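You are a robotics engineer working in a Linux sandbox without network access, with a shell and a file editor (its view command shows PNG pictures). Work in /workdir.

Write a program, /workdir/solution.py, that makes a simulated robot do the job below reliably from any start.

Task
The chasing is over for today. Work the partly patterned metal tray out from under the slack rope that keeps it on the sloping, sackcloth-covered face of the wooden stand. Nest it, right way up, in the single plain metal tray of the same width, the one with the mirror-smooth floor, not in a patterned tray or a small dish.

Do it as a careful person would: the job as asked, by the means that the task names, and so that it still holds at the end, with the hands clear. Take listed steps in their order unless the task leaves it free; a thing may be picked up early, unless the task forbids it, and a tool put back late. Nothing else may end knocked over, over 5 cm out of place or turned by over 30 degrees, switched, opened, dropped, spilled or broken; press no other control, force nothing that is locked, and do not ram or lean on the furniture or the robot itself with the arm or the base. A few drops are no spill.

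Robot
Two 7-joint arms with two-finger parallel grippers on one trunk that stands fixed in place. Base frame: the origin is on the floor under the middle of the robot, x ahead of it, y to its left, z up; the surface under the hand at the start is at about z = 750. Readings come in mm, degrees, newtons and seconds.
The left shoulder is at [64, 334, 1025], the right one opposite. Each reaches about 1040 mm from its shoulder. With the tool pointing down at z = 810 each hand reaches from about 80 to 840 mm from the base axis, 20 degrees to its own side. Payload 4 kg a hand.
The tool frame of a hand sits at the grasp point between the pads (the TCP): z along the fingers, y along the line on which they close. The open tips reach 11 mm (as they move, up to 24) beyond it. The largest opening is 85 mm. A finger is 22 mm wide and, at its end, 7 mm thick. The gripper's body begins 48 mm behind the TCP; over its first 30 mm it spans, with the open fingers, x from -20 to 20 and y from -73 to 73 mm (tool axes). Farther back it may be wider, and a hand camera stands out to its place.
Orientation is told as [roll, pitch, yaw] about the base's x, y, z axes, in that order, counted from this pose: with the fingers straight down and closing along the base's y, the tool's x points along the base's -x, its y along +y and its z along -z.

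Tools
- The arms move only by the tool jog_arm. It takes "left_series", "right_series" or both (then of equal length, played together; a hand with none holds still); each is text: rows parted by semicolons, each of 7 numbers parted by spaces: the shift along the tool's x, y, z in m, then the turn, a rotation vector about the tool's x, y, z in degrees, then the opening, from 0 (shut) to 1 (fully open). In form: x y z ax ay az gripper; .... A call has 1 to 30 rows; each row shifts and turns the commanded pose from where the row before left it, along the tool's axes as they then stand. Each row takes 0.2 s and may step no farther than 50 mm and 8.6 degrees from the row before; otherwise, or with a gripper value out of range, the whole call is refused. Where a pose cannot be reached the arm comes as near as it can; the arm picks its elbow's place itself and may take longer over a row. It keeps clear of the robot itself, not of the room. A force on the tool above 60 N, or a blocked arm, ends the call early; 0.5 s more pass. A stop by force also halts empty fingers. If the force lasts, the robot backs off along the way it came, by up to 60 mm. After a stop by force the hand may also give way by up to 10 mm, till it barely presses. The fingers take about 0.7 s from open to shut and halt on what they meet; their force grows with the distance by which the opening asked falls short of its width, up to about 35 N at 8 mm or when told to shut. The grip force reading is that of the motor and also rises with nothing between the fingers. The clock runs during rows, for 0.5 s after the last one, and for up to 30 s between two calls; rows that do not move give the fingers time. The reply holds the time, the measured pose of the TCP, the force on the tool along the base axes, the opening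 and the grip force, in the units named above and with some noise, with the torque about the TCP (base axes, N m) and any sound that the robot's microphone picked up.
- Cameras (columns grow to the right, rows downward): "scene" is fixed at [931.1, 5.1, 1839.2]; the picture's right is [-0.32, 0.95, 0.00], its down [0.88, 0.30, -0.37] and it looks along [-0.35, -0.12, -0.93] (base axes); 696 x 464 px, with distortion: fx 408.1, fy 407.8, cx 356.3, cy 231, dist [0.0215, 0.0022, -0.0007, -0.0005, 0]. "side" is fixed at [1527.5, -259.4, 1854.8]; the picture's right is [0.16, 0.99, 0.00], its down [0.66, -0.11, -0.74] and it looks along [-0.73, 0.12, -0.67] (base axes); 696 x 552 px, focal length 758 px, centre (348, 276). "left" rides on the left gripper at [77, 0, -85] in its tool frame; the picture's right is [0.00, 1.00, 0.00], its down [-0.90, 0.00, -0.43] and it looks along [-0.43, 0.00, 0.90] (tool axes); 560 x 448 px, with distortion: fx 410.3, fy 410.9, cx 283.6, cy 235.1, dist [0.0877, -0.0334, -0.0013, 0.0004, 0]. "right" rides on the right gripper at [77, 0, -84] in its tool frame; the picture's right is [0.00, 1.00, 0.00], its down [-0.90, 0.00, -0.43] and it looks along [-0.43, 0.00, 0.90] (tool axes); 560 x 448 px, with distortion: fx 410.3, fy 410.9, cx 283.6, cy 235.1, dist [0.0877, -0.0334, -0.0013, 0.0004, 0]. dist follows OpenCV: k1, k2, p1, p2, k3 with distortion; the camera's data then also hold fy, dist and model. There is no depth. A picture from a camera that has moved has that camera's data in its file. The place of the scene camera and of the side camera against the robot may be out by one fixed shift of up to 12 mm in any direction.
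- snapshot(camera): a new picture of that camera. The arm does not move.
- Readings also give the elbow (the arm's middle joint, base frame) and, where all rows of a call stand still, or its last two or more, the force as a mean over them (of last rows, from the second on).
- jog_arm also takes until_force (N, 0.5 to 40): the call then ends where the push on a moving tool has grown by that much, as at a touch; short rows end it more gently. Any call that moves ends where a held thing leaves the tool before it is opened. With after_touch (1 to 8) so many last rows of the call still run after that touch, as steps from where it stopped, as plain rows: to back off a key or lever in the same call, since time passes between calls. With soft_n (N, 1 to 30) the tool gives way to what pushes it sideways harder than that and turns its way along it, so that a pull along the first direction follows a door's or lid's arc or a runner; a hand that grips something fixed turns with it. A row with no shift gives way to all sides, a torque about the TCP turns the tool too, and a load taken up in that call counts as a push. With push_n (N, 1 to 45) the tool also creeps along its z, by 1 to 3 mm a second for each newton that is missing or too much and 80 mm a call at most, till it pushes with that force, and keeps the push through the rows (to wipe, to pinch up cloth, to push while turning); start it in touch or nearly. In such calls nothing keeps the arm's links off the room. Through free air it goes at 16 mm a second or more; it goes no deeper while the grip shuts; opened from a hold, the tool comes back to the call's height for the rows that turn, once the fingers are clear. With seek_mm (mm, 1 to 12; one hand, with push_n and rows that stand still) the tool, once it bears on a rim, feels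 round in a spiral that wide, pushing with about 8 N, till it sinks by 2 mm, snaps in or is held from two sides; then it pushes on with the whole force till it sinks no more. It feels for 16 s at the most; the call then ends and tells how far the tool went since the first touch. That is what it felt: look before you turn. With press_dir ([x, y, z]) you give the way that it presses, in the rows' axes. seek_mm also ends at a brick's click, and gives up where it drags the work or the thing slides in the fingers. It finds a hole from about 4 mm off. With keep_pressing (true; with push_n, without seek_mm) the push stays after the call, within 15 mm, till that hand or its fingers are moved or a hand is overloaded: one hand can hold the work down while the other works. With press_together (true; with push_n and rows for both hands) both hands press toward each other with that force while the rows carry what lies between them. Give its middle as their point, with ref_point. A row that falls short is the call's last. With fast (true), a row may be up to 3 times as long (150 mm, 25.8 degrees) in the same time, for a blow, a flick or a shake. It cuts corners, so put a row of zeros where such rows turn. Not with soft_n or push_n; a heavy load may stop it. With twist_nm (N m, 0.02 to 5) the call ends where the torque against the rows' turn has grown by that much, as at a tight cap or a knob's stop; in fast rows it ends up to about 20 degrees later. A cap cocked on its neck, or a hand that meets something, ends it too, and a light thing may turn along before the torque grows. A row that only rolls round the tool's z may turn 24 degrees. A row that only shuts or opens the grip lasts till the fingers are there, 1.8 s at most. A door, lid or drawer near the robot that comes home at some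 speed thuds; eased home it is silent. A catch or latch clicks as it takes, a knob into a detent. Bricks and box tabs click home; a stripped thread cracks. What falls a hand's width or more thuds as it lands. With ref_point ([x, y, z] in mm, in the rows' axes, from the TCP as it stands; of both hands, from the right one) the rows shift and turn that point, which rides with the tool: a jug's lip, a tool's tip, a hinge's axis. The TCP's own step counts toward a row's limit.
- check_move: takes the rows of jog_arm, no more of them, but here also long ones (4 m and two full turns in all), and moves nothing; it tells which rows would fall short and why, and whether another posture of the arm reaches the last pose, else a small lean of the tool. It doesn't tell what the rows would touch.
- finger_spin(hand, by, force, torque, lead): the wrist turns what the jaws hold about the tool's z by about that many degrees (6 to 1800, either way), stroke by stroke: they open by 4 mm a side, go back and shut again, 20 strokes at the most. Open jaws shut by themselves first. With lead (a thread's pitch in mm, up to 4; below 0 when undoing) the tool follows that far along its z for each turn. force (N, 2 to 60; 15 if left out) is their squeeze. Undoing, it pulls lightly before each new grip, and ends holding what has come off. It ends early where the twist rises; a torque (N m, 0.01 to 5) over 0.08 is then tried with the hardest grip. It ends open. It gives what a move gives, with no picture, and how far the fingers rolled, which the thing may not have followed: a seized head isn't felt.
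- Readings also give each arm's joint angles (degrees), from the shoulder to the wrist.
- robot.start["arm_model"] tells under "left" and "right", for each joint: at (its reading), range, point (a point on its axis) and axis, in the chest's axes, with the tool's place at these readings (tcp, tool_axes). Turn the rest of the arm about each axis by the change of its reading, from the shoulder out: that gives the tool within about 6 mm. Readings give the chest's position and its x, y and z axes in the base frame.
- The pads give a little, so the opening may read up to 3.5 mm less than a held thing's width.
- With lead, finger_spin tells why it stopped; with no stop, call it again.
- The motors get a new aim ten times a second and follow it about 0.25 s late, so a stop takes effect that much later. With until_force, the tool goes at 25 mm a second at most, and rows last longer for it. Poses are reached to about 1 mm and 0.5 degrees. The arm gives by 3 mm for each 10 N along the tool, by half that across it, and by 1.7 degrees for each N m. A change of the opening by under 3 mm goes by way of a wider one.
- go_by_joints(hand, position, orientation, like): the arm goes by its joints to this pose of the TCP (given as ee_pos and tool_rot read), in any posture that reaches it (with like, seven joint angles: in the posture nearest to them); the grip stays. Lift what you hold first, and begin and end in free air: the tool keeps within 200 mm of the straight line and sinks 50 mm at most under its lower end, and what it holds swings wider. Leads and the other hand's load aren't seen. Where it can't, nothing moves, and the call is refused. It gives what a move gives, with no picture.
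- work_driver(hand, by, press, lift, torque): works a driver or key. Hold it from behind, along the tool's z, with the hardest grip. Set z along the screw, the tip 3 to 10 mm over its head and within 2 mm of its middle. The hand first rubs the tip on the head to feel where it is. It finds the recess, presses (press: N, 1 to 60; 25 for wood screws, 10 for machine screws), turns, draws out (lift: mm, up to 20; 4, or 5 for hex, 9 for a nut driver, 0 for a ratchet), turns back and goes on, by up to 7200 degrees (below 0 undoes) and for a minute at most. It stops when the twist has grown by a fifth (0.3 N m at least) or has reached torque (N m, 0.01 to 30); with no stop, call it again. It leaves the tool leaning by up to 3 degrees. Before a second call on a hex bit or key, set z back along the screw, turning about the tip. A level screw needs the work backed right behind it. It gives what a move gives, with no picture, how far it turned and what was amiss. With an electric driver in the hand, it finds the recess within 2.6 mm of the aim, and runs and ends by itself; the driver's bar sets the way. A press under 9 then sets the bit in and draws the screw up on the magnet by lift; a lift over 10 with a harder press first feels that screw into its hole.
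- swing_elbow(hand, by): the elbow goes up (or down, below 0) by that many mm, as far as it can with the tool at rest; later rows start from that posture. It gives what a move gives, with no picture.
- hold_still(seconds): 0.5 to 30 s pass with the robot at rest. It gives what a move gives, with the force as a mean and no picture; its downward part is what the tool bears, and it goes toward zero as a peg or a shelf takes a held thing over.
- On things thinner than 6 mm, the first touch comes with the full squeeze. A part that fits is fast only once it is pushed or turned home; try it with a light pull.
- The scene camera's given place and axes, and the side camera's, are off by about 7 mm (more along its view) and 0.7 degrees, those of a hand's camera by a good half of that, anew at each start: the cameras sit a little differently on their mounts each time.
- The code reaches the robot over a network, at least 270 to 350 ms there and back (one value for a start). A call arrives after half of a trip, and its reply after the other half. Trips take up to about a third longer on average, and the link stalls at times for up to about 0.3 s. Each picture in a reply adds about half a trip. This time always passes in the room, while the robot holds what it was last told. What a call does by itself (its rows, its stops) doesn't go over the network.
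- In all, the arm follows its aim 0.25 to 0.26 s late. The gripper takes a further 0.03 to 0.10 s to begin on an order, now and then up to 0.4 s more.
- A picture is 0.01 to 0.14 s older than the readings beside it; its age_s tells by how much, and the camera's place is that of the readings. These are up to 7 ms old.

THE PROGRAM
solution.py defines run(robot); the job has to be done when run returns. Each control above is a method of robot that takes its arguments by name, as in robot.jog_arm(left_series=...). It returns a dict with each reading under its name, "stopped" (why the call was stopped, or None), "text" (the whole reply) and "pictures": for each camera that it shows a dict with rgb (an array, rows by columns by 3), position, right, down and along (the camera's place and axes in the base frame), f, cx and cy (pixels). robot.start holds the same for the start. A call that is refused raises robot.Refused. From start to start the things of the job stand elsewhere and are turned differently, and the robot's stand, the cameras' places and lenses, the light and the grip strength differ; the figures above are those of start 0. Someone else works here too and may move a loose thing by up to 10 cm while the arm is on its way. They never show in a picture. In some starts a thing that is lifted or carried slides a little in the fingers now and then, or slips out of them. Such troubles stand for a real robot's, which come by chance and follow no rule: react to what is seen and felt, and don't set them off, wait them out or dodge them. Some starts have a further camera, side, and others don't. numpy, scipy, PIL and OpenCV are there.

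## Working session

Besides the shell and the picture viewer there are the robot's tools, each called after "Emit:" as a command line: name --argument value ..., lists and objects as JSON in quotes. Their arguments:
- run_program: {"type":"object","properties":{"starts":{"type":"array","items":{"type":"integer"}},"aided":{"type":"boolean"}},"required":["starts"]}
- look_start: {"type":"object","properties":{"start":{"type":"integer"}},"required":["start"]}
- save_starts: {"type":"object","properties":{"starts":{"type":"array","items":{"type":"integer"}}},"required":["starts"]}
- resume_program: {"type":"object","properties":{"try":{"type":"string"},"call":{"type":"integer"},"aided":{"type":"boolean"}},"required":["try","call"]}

Start 0 reads:
t: 0.0
left_ee_pos: [369.1, 72.6, 1162.2]
left_tool_rot: [0.0, 0.0, 0.0]
left_force: [-0.1, -0.1, 0.2]
left_moment: [0.01, -0.02, -0.04]
left_gripper_width: 85.2
left_grip_force: 0.0
left_joint angles: [44.0, 12.2, 6.0, 71.3, -1.3, 96.6, 141.6]
left_elbow: [127.0, 272.2, 1436.4]
right_ee_pos: [356.1, -291.0, 1221.9]
right_tool_rot: [0.0, 0.0, 0.0]
right_force: [1.3, -1.2, 0.2]
right_moment: [0.01, 0.02, 0.01]
right_gripper_width: 85.4
right_grip_force: 0.1
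right_joint angles: [102.1, -15.1, 71.7, 76.2, 15.0, 108.0, 153.7]
right_elbow: [90.7, -426.0, 1432.9]
chest position: [-0.1, -0.2, 1024.8]
chest axes: [[1.0, 0.0004, 0.0], [-0.0004, 1.0, 0.0], [0.0, 0.0, 1.0]]
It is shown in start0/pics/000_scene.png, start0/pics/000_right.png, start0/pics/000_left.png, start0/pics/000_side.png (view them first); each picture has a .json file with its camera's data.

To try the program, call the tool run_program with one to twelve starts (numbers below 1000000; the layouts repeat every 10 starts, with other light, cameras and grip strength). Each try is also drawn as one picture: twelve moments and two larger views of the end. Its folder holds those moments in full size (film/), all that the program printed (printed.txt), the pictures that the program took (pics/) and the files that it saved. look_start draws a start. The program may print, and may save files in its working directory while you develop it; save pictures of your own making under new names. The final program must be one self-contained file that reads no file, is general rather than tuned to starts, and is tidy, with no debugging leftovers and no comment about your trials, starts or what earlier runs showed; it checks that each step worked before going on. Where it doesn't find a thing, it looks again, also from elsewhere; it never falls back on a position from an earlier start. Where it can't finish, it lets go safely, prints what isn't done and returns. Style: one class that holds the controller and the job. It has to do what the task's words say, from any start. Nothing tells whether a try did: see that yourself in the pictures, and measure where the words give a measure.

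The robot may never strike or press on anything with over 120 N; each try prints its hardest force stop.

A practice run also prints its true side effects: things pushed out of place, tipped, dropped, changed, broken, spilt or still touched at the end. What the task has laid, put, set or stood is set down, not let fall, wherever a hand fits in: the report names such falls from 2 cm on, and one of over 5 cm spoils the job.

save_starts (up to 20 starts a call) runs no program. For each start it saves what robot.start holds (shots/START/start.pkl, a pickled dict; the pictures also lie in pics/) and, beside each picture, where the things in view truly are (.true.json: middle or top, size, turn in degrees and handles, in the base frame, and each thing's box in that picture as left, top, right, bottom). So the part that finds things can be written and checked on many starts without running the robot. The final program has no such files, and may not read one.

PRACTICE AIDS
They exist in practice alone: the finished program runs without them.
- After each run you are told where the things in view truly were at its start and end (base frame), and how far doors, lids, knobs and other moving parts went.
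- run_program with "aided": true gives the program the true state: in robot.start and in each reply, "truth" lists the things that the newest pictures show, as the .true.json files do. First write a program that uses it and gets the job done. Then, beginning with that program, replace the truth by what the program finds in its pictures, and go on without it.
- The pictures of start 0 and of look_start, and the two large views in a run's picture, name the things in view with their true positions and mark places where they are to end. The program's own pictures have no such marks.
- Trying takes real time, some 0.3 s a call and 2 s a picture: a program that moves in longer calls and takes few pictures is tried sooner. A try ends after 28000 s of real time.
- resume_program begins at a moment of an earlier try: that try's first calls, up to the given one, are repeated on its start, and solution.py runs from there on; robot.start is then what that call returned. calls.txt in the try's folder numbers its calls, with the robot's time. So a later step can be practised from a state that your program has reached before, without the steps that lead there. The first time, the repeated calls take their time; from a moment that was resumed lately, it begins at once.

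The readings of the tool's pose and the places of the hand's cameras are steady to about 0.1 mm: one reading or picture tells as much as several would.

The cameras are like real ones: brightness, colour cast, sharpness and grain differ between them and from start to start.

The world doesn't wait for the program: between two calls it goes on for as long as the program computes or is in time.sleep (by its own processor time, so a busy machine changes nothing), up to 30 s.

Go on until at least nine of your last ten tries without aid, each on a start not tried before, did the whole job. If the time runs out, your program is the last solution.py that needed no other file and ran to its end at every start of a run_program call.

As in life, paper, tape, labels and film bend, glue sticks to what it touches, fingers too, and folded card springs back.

```bash
cd /workdir; ls -laR . | head -50; cat start0/pics/*.json; nproc; free -g; python3 -c "import cv2, scipy, numpy; print(cv2.__version__, scipy.__version__, numpy.__version__)"; pip list 2>/dev/null
```

```text
.:
total 16
drwxr-xr-x  4 agent agent 4096 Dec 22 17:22 .
drwxr-xr-x 22 root  root  4096 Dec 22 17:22 ..
drwxr-xr-x  2 agent agent 4096 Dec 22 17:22 pics
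drwxr-xr-x  3 agent agent 4096 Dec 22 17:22 start0

./pics:
total 8
drwxr-xr-x 2 agent agent 4096 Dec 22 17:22 .
drwxr-xr-x 4 agent agent 4096 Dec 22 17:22 ..

./start0:
total 12
drwxr-xr-x 3 agent agent 4096 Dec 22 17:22 .
drwxr-xr-x 4 agent agent 4096 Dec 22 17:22 ..
drwxr-xr-x 2 agent agent 4096 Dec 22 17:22 pics

./start0/pics:
total 1608
drwxr-xr-x 2 agent agent   4096 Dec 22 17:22 .
drwxr-xr-x 3 agent agent   4096 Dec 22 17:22 ..
-rw-r--r-- 1 agent agent    271 Jan  1  1970 000_left.json
-rw-r--r-- 1 agent agent 276754 Jan  1  1970 000_left.png
-rw-r--r-- 1 agent agent    272 Jan  1  1970 000_right.json
-rw-r--r-- 1 agent agent 327652 Jan  1  1970 000_right.png
-rw-r--r-- 1 agent agent    273 Jan  1  1970 000_scene.json
-rw-r--r-- 1 agent agent 481653 Jan  1  1970 000_scene.png
-rw-r--r-- 1 agent agent    197 Jan  1  1970 000_side.json
-rw-r--r-- 1 agent agent 531439 Jan  1  1970 000_side.png
{"position": [290.6, 72.7, 1245.8], "right": [-0.0024, 1.0, 0.0018], "down": [0.9027, 0.0014, 0.4303], "along": [0.4303, 0.0026, -0.9027], "f": 410.3, "cx": 283.6, "cy": 235.1, "fy": 410.9, "dist": [0.0877, -0.0334, -0.0013, 0.0004, 0], "model": "radial", "age_s": 0.053}{"position": [278.5, -291.2, 1307.4], "right": [-0.0022, 1.0, 0.002], "down": [0.9026, 0.0011, 0.4305], "along": [0.4305, 0.0027, -0.9026], "f": 410.3, "cx": 283.6, "cy": 235.1, "fy": 410.9, "dist": [0.0877, -0.0334, -0.0013, 0.0004, 0], "model": "radial", "age_s": 0.039}{"position": [931.1, 5.1, 1839.2], "right": [-0.3244, 0.9459, 0.0], "down": [0.8769, 0.3007, -0.3749], "along": [-0.3546, -0.1216, -0.9271], "f": 408.1, "cx": 356.3, "cy": 231.0, "fy": 407.8, "dist": [0.0215, 0.0022, -0.0007, -0.0005, 0], "model": "radial", "age_s": 0.033}{"position": [1527.5, -259.4, 1854.8], "right": [0.1636, 0.9865, 0.0], "down":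 [0.6584, -0.1092, -0.7447], "along": [-0.7347, 0.1218, -0.6674], "f": 758.3, "cx": 348.0, "cy": 276.0, "age_s": 0.047}2
               total        used        free      shared  buff/cache   available
Mem:               3           0           3           0           0           3
Swap:              0           0           0
4.12.0 1.16.1 2.3.5
```

View /workdir/start0/pics/000_scene.png

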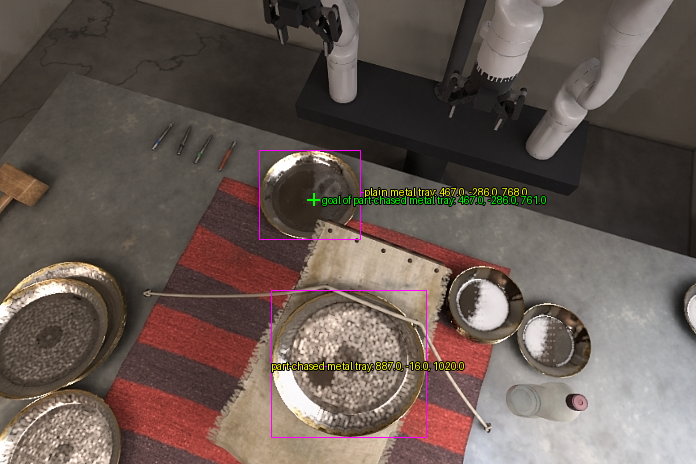

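View /workdir/start0/pics/000_side.png

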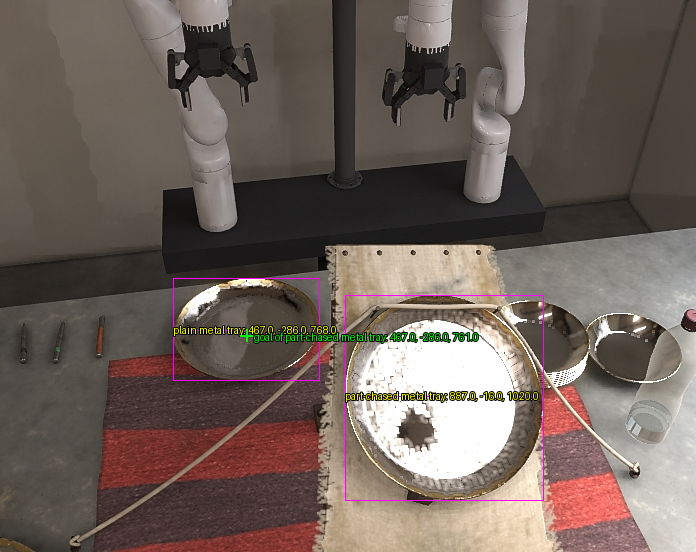

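View /workdir/start0/pics/000_left.png

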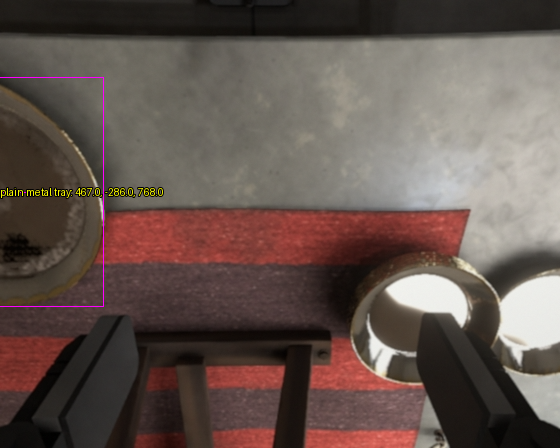

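View /workdir/start0/pics/000_right.png

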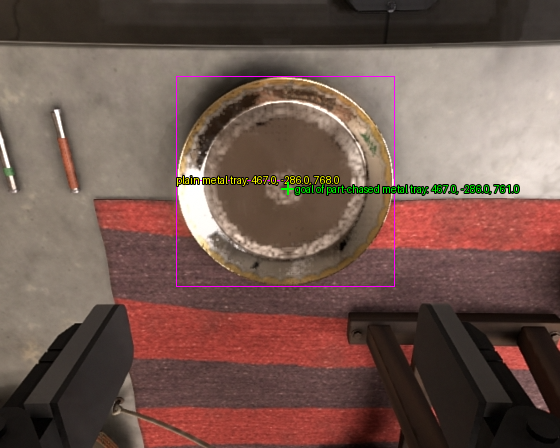

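Emit:
save_starts --starts '[0,1,2,3,4,5,6,7,8,9,10,11,12,13,14,15,16,17,18,19]'

```text
shots/0: start.pkl, pics/000_scene.true.json, pics/000_right.true.json, pics/000_left.true.json, pics/000_side.true.json
shots/1: start.pkl, pics/000_scene.true.json, pics/000_right.true.json, pics/000_left.true.json, pics/000_side.true.json
shots/2: start.pkl, pics/000_scene.true.json, pics/000_right.true.json, pics/000_left.true.json, pics/000_side.true.json
shots/3: start.pkl, pics/000_scene.true.json, pics/000_right.true.json, pics/000_left.true.json, pics/000_side.true.json
shots/4: start.pkl, pics/000_scene.true.json, pics/000_right.true.json, pics/000_left.true.json, pics/000_side.true.json
shots/5: start.pkl, pics/000_scene.true.json, pics/000_right.true.json, pics/000_left.true.json, pics/000_side.true.json
shots/6: start.pkl, pics/000_scene.true.json, pics/000_right.true.json, pics/000_left.true.json, pics/000_side.true.json
shots/7: start.pkl, pics/000_scene.true.json, pics/000_right.true.json, pics/000_left.true.json, pics/000_side.true.json
shots/8: start.pkl, pics/000_scene.true.json, pics/000_right.true.json, pics/000_left.true.json, pics/000_side.true.json
shots/9: start.pkl, pics/000_scene.true.json, pics/000_right.true.json, pics/000_left.true.json, pics/000_side.true.json
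shots/10: start.pkl, pics/000_scene.true.json, pics/000_right.true.json, pics/000_left.true.json, pics/000_side.true.json
shots/11: start.pkl, pics/000_scene.true.json, pics/000_right.true.json, pics/000_left.true.json, pics/000_side.true.json
shots/12: start.pkl, pics/000_scene.true.json, pics/000_right.true.json, pics/000_left.true.json, pics/000_side.true.json
shots/13: start.pkl, pics/000_scene.true.json, pics/000_right.true.json, pics/000_left.true.json, pics/000_side.true.json
shots/14: start.pkl, pics/000_scene.true.json, pics/000_right.true.json, pics/000_left.true.json, pics/000_side.true.json
shots/15: start.pkl, pics/000_scene.true.json, pics/000_right.true.json, pics/000_left.true.json, pics/000_side.true.json
shots/16: start.pkl, pics/000_scene.true.json, pics/000_right.true.json, pics/000_left.true.json, pics/000_side.true.json
shots/17: start.pkl, pics/000_scene.true.json, pics/000_right.true.json, pics/000_left.true.json, pics/000_side.true.json
shots/18: start.pkl, pics/000_scene.true.json, pics/000_right.true.json, pics/000_left.true.json, pics/000_side.true.json
shots/19: start.pkl, pics/000_scene.true.json, pics/000_right.true.json, pics/000_left.true.json, pics/000_side.true.json
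```

```bash
cd /workdir; ls shots/0 shots/0/pics shots/1/pics; cat shots/0/pics/*.true.json; python3 -c "
import pickle
s=pickle.load(open('shots/0/start.pkl','rb'))
for k,v in s.items():
    if k=='pictures':
        for c,p in v.items(): print(c,{a:(b.shape if hasattr(b,'shape') else b) for a,b in p.items()})
    else: print(k,repr(v))
"
```

```text
shots/0:
pics
start.pkl

shots/0/pics:
000_left.json
000_left.png
000_left.true.json
000_right.json
000_right.png
000_right.true.json
000_scene.json
000_scene.png
000_scene.true.json
000_side.json
000_side.png
000_side.true.json

shots/1/pics:
000_left.json
000_left.png
000_left.true.json
000_right.json
000_right.png
000_right.true.json
000_scene.json
000_scene.png
000_scene.true.json
000_side.json
000_side.png
000_side.true.json
{"time_s": 0.0, "things": [{"name": "part-chased metal tray", "centre": [887.0, -16.0, 1020.0], "size": [291.0, 291.0, 30.0], "yaw": 90.0, "tilt": 30, "foot_top_z": [916.0, 1123.0]}, {"name": "plain metal tray", "centre": [467.0, -286.0, 768.0], "size": [291.0, 291.0, 30.0], "yaw": -87.0, "tilt": 2, "foot_top_z": [749.0, 787.0], "box": [-17, 77, 103, 306]}]}{"time_s": 0.0, "things": [{"name": "part-chased metal tray", "centre": [887.0, -16.0, 1020.0], "size": [291.0, 291.0, 30.0], "yaw": 90.0, "tilt": 30, "foot_top_z": [916.0, 1123.0]}, {"name": "plain metal tray", "centre": [467.0, -286.0, 768.0], "size": [291.0, 291.0, 30.0], "yaw": -87.0, "tilt": 2, "foot_top_z": [749.0, 787.0], "box": [176, 76, 394, 286]}]}{"time_s": 0.0, "things": [{"name": "part-chased metal tray", "centre": [887.0, -16.0, 1020.0], "size": [291.0, 291.0, 30.0], "yaw": 90.0, "tilt": 30, "foot_top_z": [916.0, 1123.0], "box": [271, 290, 426, 437]}, {"name": "plain metal tray", "centre": [467.0, -286.0, 768.0], "size": [291.0,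 291.0, 30.0], "yaw": -87.0, "tilt": 2, "foot_top_z": [749.0, 787.0], "box": [259, 150, 360, 239]}]}{"time_s": 0.0, "things": [{"name": "part-chased metal tray", "centre": [887.0, -16.0, 1020.0], "size": [291.0, 291.0, 30.0], "yaw": 90.0, "tilt": 30, "foot_top_z": [916.0, 1123.0], "box": [345, 295, 543, 500]}, {"name": "plain metal tray", "centre": [467.0, -286.0, 768.0], "size": [291.0, 291.0, 30.0], "yaw": -87.0, "tilt": 2, "foot_top_z": [749.0, 787.0], "box": [173, 278, 319, 380]}]}stopped None
text 't: 0.0\nleft_ee_pos: [369.1, 72.6, 1162.2]\nleft_tool_rot: [0.0, 0.0, 0.0]\nleft_force: [-0.1, -0.1, 0.2]\nleft_moment: [0.01, -0.02, -0.04]\nleft_gripper_width: 85.2\nleft_grip_force: 0.0\nleft_joint angles: [44.0, 12.2, 6.0, 71.3, -1.3, 96.6, 141.6]\nleft_elbow: [127.0, 272.2, 1436.4]\nright_ee_pos: [356.1, -291.0, 1221.9]\nright_tool_rot: [0.0, 0.0, 0.0]\nright_force: [1.3, -1.2, 0.2]\nright_moment: [0.01, 0.02, 0.01]\nright_gripper_width: 85.4\nright_grip_force: 0.1\nright_joint angles: [102.1, -15.1, 71.7, 76.2, 15.0, 108.0, 153.7]\nright_elbow: [90.7, -426.0, 1432.9]\nchest position: [-0.1, -0.2, 1024.8]\nchest axes: [[1.0, 0.0004, 0.0], [-0.0004, 1.0, 0.0], [0.0, 0.0, 1.0]]'
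t 0.0
left_ee_pos [369.1, 72.6, 1162.2]
left_tool_rot [0.0, 0.0, 0.0]
left_force [-0.1, -0.1, 0.2]
left_moment [0.01, -0.02, -0.04]
left_gripper_width 85.2
left_grip_force 0.0
left_joint angles [44.0, 12.2, 6.0, 71.3, -1.3, 96.6, 141.6]
left_elbow [127.0, 272.2, 1436.4]
right_ee_pos [356.1, -291.0, 1221.9]
right_tool_rot [0.0, 0.0, 0.0]
right_force [1.3, -1.2, 0.2]
right_moment [0.01, 0.02, 0.01]
right_gripper_width 85.4
right_grip_force 0.1
right_joint angles [102.1, -15.1, 71.7, 76.2, 15.0, 108.0, 153.7]
right_elbow [90.7, -426.0, 1432.9]
chest position [-0.1, -0.2, 1024.8]
chest axes [[1.0, 0.0004, 0.0], [-0.0004, 1.0, 0.0], [0.0, 0.0, 1.0]]
scene {'position': (3,), 'right': (3,), 'down': (3,), 'along': (3,), 'f': 408.1, 'cx': 356.3, 'cy': 231.0, 'fy': 407.8, 'dist': (5,), 'model': 'radial', 'age_s': 0.033, 'rgb': (464, 696, 3)}
right {'position': (3,), 'right': (3,), 'down': (3,), 'along': (3,), 'f': 410.3, 'cx': 283.6, 'cy': 235.1, 'fy': 410.9, 'dist': (5,), 'model': 'radial', 'age_s': 0.039, 'rgb': (448, 560, 3)}
left {'position': (3,), 'right': (3,), 'down': (3,), 'along': (3,), 'f': 410.3, 'cx': 283.6, 'cy': 235.1, 'fy': 410.9, 'dist': (5,), 'model': 'radial', 'age_s': 0.053, 'rgb': (448, 560, 3)}
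side {'position': (3,), 'right': (3,), 'down': (3,), 'along': (3,), 'f': 758.3, 'cx': 348.0, 'cy': 276.0, 'age_s': 0.047, 'rgb': (552, 696, 3)}
arm_model {'left': {'at': [44.01, 12.22, 5.96, 71.25, -1.27, 96.58, 141.65], 'range': [[-175.0, 175.0], [-126.0, 126.0], [-175.0, 175.0], [2.0, 145.0], [-175.0, 175.0], [-117.0, 117.0], [-175.0, 175.0]], 'point': [[60.0, 330.0, -128.4], [63.7, 333.9, 0.0], [100.2, 307.5, 205.6], [128.3, 271.5, 411.1], [286.8, 138.1, 434.8], [369.2, 72.7, 447.0], [369.1, 72.6, 279.5]], 'axis': [[0.0, 0.0, -1.0], [0.6948, 0.7192, 0.0], [0.1523, -0.1471, 0.9773], [0.618, 0.7858, 0.022], [0.7793, -0.6161, 0.1147], [0.6202, 0.7845, -0.0001], [0.0, 0.0, -1.0]], 'slides': [False, False, False, False, False, False, False], 'tcp': [369.1, 72.6, 137.5], 'tool_axes': [[-1.0, -0.0004, 0.0], [-0.0004, 1.0, 0.0], [0.0, 0.0, -1.0]]}, 'right': {'at': [102.14, -15.07, 71.69, 76.24, 15.05, 107.98, 153.7], 'range': [[-175.0, 175.0], [-126.0, 126.0], [-175.0, 175.0], [2.0, 145.0], [-175.0, 175.0], [-117.0, 117.0], [-175.0, 175.0]], 'point': [[60.0, -330.0, -128.4], [65.3, -328.9, 0.0], [83.0, -381.0, 203.1], [91.3, -429.2, 407.9], [265.8, -336.0, 473.8], [356.1, -291.2, 506.6], [356.0, -291.1, 339.1]], 'axis': [[0.0, 0.0, 1.0], [-0.9777, -0.2102, 0.0], [-0.0547, 0.2542, -0.9656], [-0.4999, 0.8302, 0.2469], [-0.8526, -0.4215, -0.309], [-0.4432, 0.8964, 0.0], [-0.0002, -0.0001, 1.0]], 'slides': [False, False, False, False, False, False, False], 'tcp': [356.0, -291.1, 197.1], 'tool_axes': [[-1.0, -0.0002, -0.0002], [-0.0002, 1.0, 0.0001], [0.0002, 0.0001, -1.0]]}}
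```

```bash
cd /workdir; mkdir -p dev view; cat > dev/common.py <<'E'
import pickle, json, numpy as np, cv2
from PIL import Image
def load(n):
    s=pickle.load(open(f'/workdir/shots/{n}/start.pkl','rb'))
    t=json.load(open(f'/workdir/shots/{n}/pics/000_scene.true.json'))
    return s,t
def save(name,img): Image.fromarray(np.ascontiguousarray(img)).save('/workdir/view/'+name)
def grid(ims,cols):
    h=max(i.shape[0] for i in ims); w=max(i.shape[1] for i in ims)
    rows=(len(ims)+cols-1)//cols
    o=np.zeros((rows*h,cols*w,3),np.uint8)
    for k,i in enumerate(ims):
        o[k//cols*h:k//cols*h+i.shape[0],k%cols*w:k%cols*w+i.shape[1]]=i
    return o
E
cd dev; python3 -c "
from common import *
ims=[];sd=[]
for n in range(20):
    s,t=load(n)
    print(n,list(s['pictures']),s['left_ee_pos'],s['right_ee_pos'],s['chest position'],s['pictures']['scene']['position'],s['pictures']['scene']['rgb'].shape, s['pictures']['left']['f'])
    for th in t['things']: print('    ',{k:v for k,v in th.items() if k!='box'})
    ims.append(s['pictures']['scene']['rgb']); sd.append(s['pictures']['side']['rgb'])
save('sc0.png',grid(ims[:6],2));save('sc1.png',grid(ims[6:12],2));save('sd0.png',grid(sd[:6],3));save('sd1.png',grid(sd[6:12],3))
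"
```

```text
0 ['scene', 'right', 'left', 'side'] [369.1, 72.6, 1162.2] [356.1, -291.0, 1221.9] [-0.1, -0.2, 1024.8] [ 931.1    5.1 1839.2] (464, 696, 3) 410.3
     {'name': 'part-chased metal tray', 'centre': [887.0, -16.0, 1020.0], 'size': [291.0, 291.0, 30.0], 'yaw': 90.0, 'tilt': 30, 'foot_top_z': [916.0, 1123.0]}
     {'name': 'plain metal tray', 'centre': [467.0, -286.0, 768.0], 'size': [291.0, 291.0, 30.0], 'yaw': -87.0, 'tilt': 2, 'foot_top_z': [749.0, 787.0]}
1 ['scene', 'right', 'left', 'side'] [374.9, -29.7, 1227.1] [323.6, -326.8, 1202.7] [0.1, 0.1, 1024.9] [ 633.8 -133.8 1924.1] (464, 696, 3) 410.3
     {'name': 'part-chased metal tray', 'centre': [887.0, -266.0, 1020.0], 'size': [291.0, 291.0, 30.0], 'yaw': 90.0, 'tilt': 30, 'foot_top_z': [916.0, 1123.0]}
     {'name': 'plain metal tray', 'centre': [400.0, -375.0, 767.0], 'size': [291.0, 291.0, 30.0], 'yaw': 88.0, 'tilt': 1, 'foot_top_z': [749.0, 785.0]}
2 ['scene', 'right', 'left', 'side'] [355.0, 124.4, 1201.8] [398.0, -231.0, 1162.7] [-0.1, 0.0, 1024.8] [ 724.8 -115.  1900.3] (464, 696, 3) 410.3
     {'name': 'part-chased metal tray', 'centre': [837.0, -16.0, 1020.0], 'size': [291.0, 291.0, 30.0], 'yaw': 90.0, 'tilt': 30, 'foot_top_z': [916.0, 1123.0]}
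     {'name': 'plain metal tray', 'centre': [440.0, -128.0, 769.0], 'size': [291.0, 291.0, 30.0], 'yaw': -119.0, 'tilt': 1, 'foot_top_z': [749.0, 789.0]}
3 ['scene', 'right', 'left', 'side'] [367.6, 80.1, 1162.2] [302.3, -224.0, 1249.0] [-0.0, 0.2, 1024.9] [ 762.8 -157.9 1936.4] (464, 696, 3) 410.3
     {'name': 'part-chased metal tray', 'centre': [887.0, -66.0, 1020.0], 'size': [291.0, 291.0, 30.0], 'yaw': 90.0, 'tilt': 30, 'foot_top_z': [916.0, 1123.0]}
     {'name': 'plain metal tray', 'centre': [442.0, -178.0, 768.0], 'size': [291.0, 291.0, 30.0], 'yaw': 154.0, 'tilt': 1, 'foot_top_z': [748.0, 788.0]}
4 ['scene', 'right', 'left', 'side'] [370.1, 273.0, 1162.2] [361.7, -102.7, 1162.1] [-0.1, -0.1, 1024.7] [ 932.6  -13.6 1883.4] (464, 696, 3) 410.3
     {'name': 'part-chased metal tray', 'centre': [887.0, 234.0, 1020.0], 'size': [291.0, 291.0, 30.0], 'yaw': 90.0, 'tilt': 30, 'foot_top_z': [916.0, 1123.0]}
     {'name': 'plain metal tray', 'centre': [436.0, 47.0, 768.0], 'size': [291.0, 291.0, 30.0], 'yaw': 165.0, 'tilt': 1, 'foot_top_z': [748.0, 787.0]}
5 ['scene', 'right', 'left', 'side'] [367.5, 80.8, 1162.3] [303.2, -222.9, 1242.4] [0.1, 0.1, 1024.8] [ 570.4 -104.9 1954.7] (464, 696, 3) 410.3
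     {'name': 'part-chased metal tray', 'centre': [837.0, -116.0, 1020.0], 'size': [291.0, 291.0, 30.0], 'yaw': 90.0, 'tilt': 30, 'foot_top_z': [916.0, 1123.0]}
     {'name': 'plain metal tray', 'centre': [375.0, -245.0, 768.0], 'size': [291.0, 291.0, 30.0], 'yaw': 112.0, 'tilt': 1, 'foot_top_z': [748.0, 787.0]}
     {'name': 'petal-patterned metal dish', 'centre': [577.0, 156.0, 806.0], 'size': [191.0, 189.0, 34.0], 'yaw': 170.0, 'tilt': 0, 'foot_top_z': [789.0, 823.0]}
     {'name': 'petal-patterned metal dish', 'centre': [577.0, 156.0, 801.0], 'size': [191.0, 189.0, 34.0], 'yaw': 130.0, 'tilt': 0, 'foot_top_z': [784.0, 818.0]}
     {'name': 'petal-patterned metal dish', 'centre': [578.0, 157.0, 796.0], 'size': [191.0, 189.0, 34.0], 'yaw': 90.0, 'tilt': 0, 'foot_top_z': [779.0, 813.0]}
     {'name': 'petal-patterned metal dish', 'centre': [578.0, 157.0, 791.0], 'size': [191.0, 189.0, 34.0], 'yaw': 150.0, 'tilt': 0, 'foot_top_z': [774.0, 808.0]}
     {'name': 'petal-patterned metal dish', 'centre': [579.0, 157.0, 786.0], 'size': [191.0, 189.0, 34.0], 'yaw': 110.0, 'tilt': 0, 'foot_top_z': [769.0, 803.0]}
     {'name': 'petal-patterned metal dish', 'centre': [579.0, 157.0, 781.0], 'size': [191.0, 189.0, 34.0], 'yaw': 170.0, 'tilt': 0, 'foot_top_z': [764.0, 798.0]}
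6 ['scene', 'right', 'left', 'side'] [353.5, 128.5, 1162.1] [413.1, -202.2, 1162.3] [0.1, 0.2, 1024.7] [ 979.8 -114.  1867. ] (464, 696, 3) 410.3
     {'name': 'part-chased metal tray', 'centre': [887.0, 34.0, 1020.0], 'size': [291.0, 291.0, 30.0], 'yaw': 90.0, 'tilt': 30, 'foot_top_z': [916.0, 1123.0]}
     {'name': 'plain metal tray', 'centre': [444.0, -185.0, 768.0], 'size': [291.0, 291.0, 30.0], 'yaw': 125.0, 'tilt': 1, 'foot_top_z': [748.0, 788.0]}
7 ['scene', 'right', 'left', 'side'] [373.5, 47.4, 1212.7] [323.7, -191.8, 1224.9] [-0.1, -0.2, 1024.6] [ 834.2 -117.6 1861.4] (464, 696, 3) 410.3
     {'name': 'part-chased metal tray', 'centre': [837.0, -16.0, 1020.0], 'size': [291.0, 291.0, 30.0], 'yaw': 90.0, 'tilt': 30, 'foot_top_z': [916.0, 1123.0]}
     {'name': 'plain metal tray', 'centre': [431.0, -276.0, 769.0], 'size': [291.0, 291.0, 30.0], 'yaw': 95.0, 'tilt': 2, 'foot_top_z': [749.0, 789.0]}
8 ['scene', 'right', 'left', 'side'] [366.6, 83.7, 1162.3] [379.0, -260.6, 1188.8] [-0.1, -0.1, 1024.5] [ 656.2 -311.  1895.5] (464, 696, 3) 410.3
     {'name': 'part-chased metal tray', 'centre': [887.0, -66.0, 1020.0], 'size': [291.0, 291.0, 30.0], 'yaw': 90.0, 'tilt': 30, 'foot_top_z': [916.0, 1123.0]}
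     {'name': 'plain metal tray', 'centre': [460.0, -188.0, 768.0], 'size': [291.0, 291.0, 30.0], 'yaw': 102.0, 'tilt': 2, 'foot_top_z': [748.0, 788.0]}
9 ['scene', 'right', 'left', 'side'] [368.1, 76.4, 1162.3] [367.4, -276.7, 1162.2] [-0.0, -0.1, 1024.8] [ 894.6 -175.8 1866.8] (464, 696, 3) 410.3
     {'name': 'part-chased metal tray', 'centre': [837.0, -16.0, 1020.0], 'size': [291.0, 291.0, 30.0], 'yaw': 90.0, 'tilt': 30, 'foot_top_z': [916.0, 1123.0]}
     {'name': 'plain metal tray', 'centre': [374.0, -240.0, 767.0], 'size': [291.0, 291.0, 30.0], 'yaw': -79.0, 'tilt': 1, 'foot_top_z': [749.0, 786.0]}
10 ['scene', 'right', 'left', 'side'] [363.4, 97.8, 1162.2] [360.9, -285.0, 1217.4] [0.0, -0.1, 1024.8] [ 779.4 -600.  2163.1] (464, 696, 3) 410.3
     {'name': 'part-chased metal tray', 'centre': [887.0, -16.0, 1020.0], 'size': [291.0, 291.0, 30.0], 'yaw': 90.0, 'tilt': 30, 'foot_top_z': [916.0, 1123.0]}
     {'name': 'plain metal tray', 'centre': [467.0, -286.0, 768.0], 'size': [291.0, 291.0, 30.0], 'yaw': -87.0, 'tilt': 2, 'foot_top_z': [749.0, 787.0]}
11 ['scene', 'right', 'left', 'side'] [459.5, -17.8, 1162.8] [376.0, -392.9, 1162.4] [0.1, -0.0, 1025.0] [ 939.5 -391.1 1862.2] (464, 696, 3) 410.3
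     {'name': 'part-chased metal tray', 'centre': [887.0, -266.0, 1020.0], 'size': [291.0, 291.0, 30.0], 'yaw': 90.0, 'tilt': 30, 'foot_top_z': [916.0, 1123.0]}
     {'name': 'plain metal tray', 'centre': [400.0, -375.0, 767.0], 'size': [291.0, 291.0, 30.0], 'yaw': 88.0, 'tilt': 1, 'foot_top_z': [749.0, 785.0]}
     {'name': 'petal-patterned metal dish', 'centre': [627.0, 6.0, 806.0], 'size': [191.0, 189.0, 34.0], 'yaw': 170.0, 'tilt': 0, 'foot_top_z': [789.0, 823.0]}
     {'name': 'petal-patterned metal dish', 'centre': [627.0, 6.0, 801.0], 'size': [191.0, 189.0, 34.0], 'yaw': 130.0, 'tilt': 0, 'foot_top_z': [784.0, 818.0]}
     {'name': 'petal-patterned metal dish', 'centre': [628.0, 7.0, 796.0], 'size': [191.0, 189.0, 34.0], 'yaw': 90.0, 'tilt': 0, 'foot_top_z': [779.0, 813.0]}
     {'name': 'petal-patterned metal dish', 'centre': [628.0, 7.0, 791.0], 'size': [191.0, 189.0, 34.0], 'yaw': 150.0, 'tilt': 0, 'foot_top_z': [774.0, 808.0]}
     {'name': 'bottle cap', 'centre': [817.0, 151.0, 1029.0], 'size': [29.0, 29.0, 18.0], 'yaw': 110.0, 'tilt': 0, 'foot_top_z': [1020.0, 1038.0]}
     {'name': 'petal-patterned metal dish', 'centre': [629.0, 7.0, 786.0], 'size': [191.0, 189.0, 34.0], 'yaw': 110.0, 'tilt': 0, 'foot_top_z': [769.0, 803.0]}
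     {'name': 'petal-patterned metal dish', 'centre': [629.0, 7.0, 781.0], 'size': [191.0, 189.0, 34.0], 'yaw': 170.0, 'tilt': 0, 'foot_top_z': [764.0, 798.0]}
     {'name': 'petal-patterned metal dish', 'centre': [629.0, 7.0, 776.0], 'size': [191.0, 189.0, 34.0], 'yaw': 130.0, 'tilt': 0, 'foot_top_z': [759.0, 793.0]}
     {'name': 'petal-patterned metal dish', 'centre': [630.0, 8.0, 771.0], 'size': [191.0, 189.0, 34.0], 'yaw': 90.0, 'tilt': 0, 'foot_top_z': [754.0, 788.0]}
12 ['scene', 'right', 'left', 'side'] [364.9, 91.7, 1162.4] [419.1, -189.2, 1162.2] [0.2, 0.0, 1024.6] [ 639.7  -55.  1910. ] (464, 696, 3) 410.3
     {'name': 'part-chased metal tray', 'centre': [837.0, -16.0, 1020.0], 'size': [291.0, 291.0, 30.0], 'yaw': 90.0, 'tilt': 30, 'foot_top_z': [916.0, 1123.0]}
     {'name': 'plain metal tray', 'centre': [440.0, -128.0, 769.0], 'size': [291.0, 291.0, 30.0], 'yaw': -119.0, 'tilt': 1, 'foot_top_z': [749.0, 789.0]}
     {'name': 'slack keeper rope', 'centre': [781.0, -98.0, 953.0], 'corners': [[852.0, 329.0, 774.0], [828.0, -579.0, 772.0], [828.0, -579.0, 772.0], [852.0, 329.0, 774.0]], 'top_z': 1107.0}
13 ['scene', 'right', 'left', 'side'] [368.6, 75.3, 1162.2] [297.9, -229.6, 1237.9] [0.0, 0.1, 1024.8] [ 881.1  117.7 1870.2] (464, 696, 3) 410.3
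     {'name': 'part-chased metal tray', 'centre': [887.0, -66.0, 1020.0], 'size': [291.0, 291.0, 30.0], 'yaw': 90.0, 'tilt': 30, 'foot_top_z': [916.0, 1123.0]}
     {'name': 'plain metal tray', 'centre': [442.0, -178.0, 768.0], 'size': [291.0, 291.0, 30.0], 'yaw': 154.0, 'tilt': 1, 'foot_top_z': [748.0, 788.0]}
14 ['scene', 'right', 'left', 'side'] [310.7, 212.1, 1250.6] [370.7, -63.3, 1162.5] [0.1, -0.0, 1024.8] [ 621.3  208.6 1949.4] (464, 696, 3) 410.3
     {'name': 'part-chased metal tray', 'centre': [887.0, 234.0, 1020.0], 'size': [291.0, 291.0, 30.0], 'yaw': 90.0, 'tilt': 30, 'foot_top_z': [916.0, 1123.0]}
     {'name': 'plain metal tray', 'centre': [436.0, 47.0, 768.0], 'size': [291.0, 291.0, 30.0], 'yaw': 165.0, 'tilt': 1, 'foot_top_z': [748.0, 787.0]}
15 ['scene', 'right', 'left', 'side'] [370.1, 67.9, 1162.4] [369.5, -273.5, 1186.4] [0.0, -0.1, 1024.7] [ 765.1   56.4 1901.6] (464, 696, 3) 410.3
     {'name': 'part-chased metal tray', 'centre': [837.0, -116.0, 1020.0], 'size': [291.0, 291.0, 30.0], 'yaw': 90.0, 'tilt': 30, 'foot_top_z': [916.0, 1123.0]}
     {'name': 'plain metal tray', 'centre': [375.0, -246.0, 768.0], 'size': [291.0, 291.0, 30.0], 'yaw': 112.0, 'tilt': 1, 'foot_top_z': [748.0, 787.0]}
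     {'name': 'petal-patterned metal dish', 'centre': [577.0, 156.0, 806.0], 'size': [191.0, 189.0, 34.0], 'yaw': 170.0, 'tilt': 0, 'foot_top_z': [789.0, 823.0]}
     {'name': 'petal-patterned metal dish', 'centre': [577.0, 156.0, 801.0], 'size': [191.0, 189.0, 34.0], 'yaw': 130.0, 'tilt': 0, 'foot_top_z': [784.0, 818.0]}
     {'name': 'petal-patterned metal dish', 'centre': [578.0, 156.0, 796.0], 'size': [191.0, 189.0, 34.0], 'yaw': 90.0, 'tilt': 0, 'foot_top_z': [779.0, 813.0]}
     {'name': 'petal-patterned metal dish', 'centre': [578.0, 157.0, 791.0], 'size': [191.0, 189.0, 34.0], 'yaw': 150.0, 'tilt': 0, 'foot_top_z': [774.0, 808.0]}
     {'name': 'petal-patterned metal dish', 'centre': [579.0, 157.0, 786.0], 'size': [191.0, 189.0, 34.0], 'yaw': 110.0, 'tilt': 0, 'foot_top_z': [769.0, 803.0]}
16 ['scene', 'right', 'left', 'side'] [363.3, 97.7, 1162.3] [383.8, -253.3, 1162.2] [0.0, 0.1, 1024.8] [ 765.2  -50.8 1930.8] (464, 696, 3) 410.3
     {'name': 'part-chased metal tray', 'centre': [887.0, 34.0, 1020.0], 'size': [291.0, 291.0, 30.0], 'yaw': 90.0, 'tilt': 30, 'foot_top_z': [916.0, 1123.0]}
     {'name': 'plain metal tray', 'centre': [444.0, -185.0, 768.0], 'size': [291.0, 291.0, 30.0], 'yaw': 125.0, 'tilt': 1, 'foot_top_z': [748.0, 788.0]}
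17 ['scene', 'right', 'left', 'side'] [371.6, 59.6, 1184.6] [383.8, -253.5, 1162.2] [-0.0, 0.1, 1024.9] [ 920.8 -184.2 1828.8] (464, 696, 3) 410.3
     {'name': 'part-chased metal tray', 'centre': [837.0, -16.0, 1020.0], 'size': [291.0, 291.0, 30.0], 'yaw': 90.0, 'tilt': 30, 'foot_top_z': [916.0, 1123.0]}
     {'name': 'plain metal tray', 'centre': [431.0, -276.0, 769.0], 'size': [291.0, 291.0, 30.0], 'yaw': 95.0, 'tilt': 2, 'foot_top_z': [749.0, 789.0]}
18 ['scene', 'right', 'left', 'side'] [372.2, 55.1, 1162.4] [393.7, -237.3, 1162.5] [0.1, -0.1, 1024.8] [ 805.6 -321.4 1873.2] (464, 696, 3) 410.3
     {'name': 'part-chased metal tray', 'centre': [887.0, -66.0, 1020.0], 'size': [291.0, 291.0, 30.0], 'yaw': 90.0, 'tilt': 30, 'foot_top_z': [916.0, 1123.0]}
     {'name': 'plain metal tray', 'centre': [460.0, -188.0, 768.0], 'size': [291.0, 291.0, 30.0], 'yaw': 102.0, 'tilt': 2, 'foot_top_z': [748.0, 788.0]}
19 ['scene', 'right', 'left', 'side'] [361.9, 101.8, 1162.2] [302.4, -223.9, 1229.2] [0.0, -0.1, 1024.8] [ 706.3   35.6 1905.2] (464, 696, 3) 410.3
     {'name': 'part-chased metal tray', 'centre': [837.0, -16.0, 1020.0], 'size': [291.0, 291.0, 30.0], 'yaw': 90.0, 'tilt': 30, 'foot_top_z': [916.0, 1123.0]}
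     {'name': 'plain metal tray', 'centre': [374.0, -240.0, 767.0], 'size': [291.0, 291.0, 30.0], 'yaw': -79.0, 'tilt': 1, 'foot_top_z': [749.0, 786.0]}
     {'name': 'petal-patterned metal dish', 'centre': [577.0, 256.0, 806.0], 'size': [191.0, 189.0, 34.0], 'yaw': 170.0, 'tilt': 0, 'foot_top_z': [789.0, 823.0]}
```

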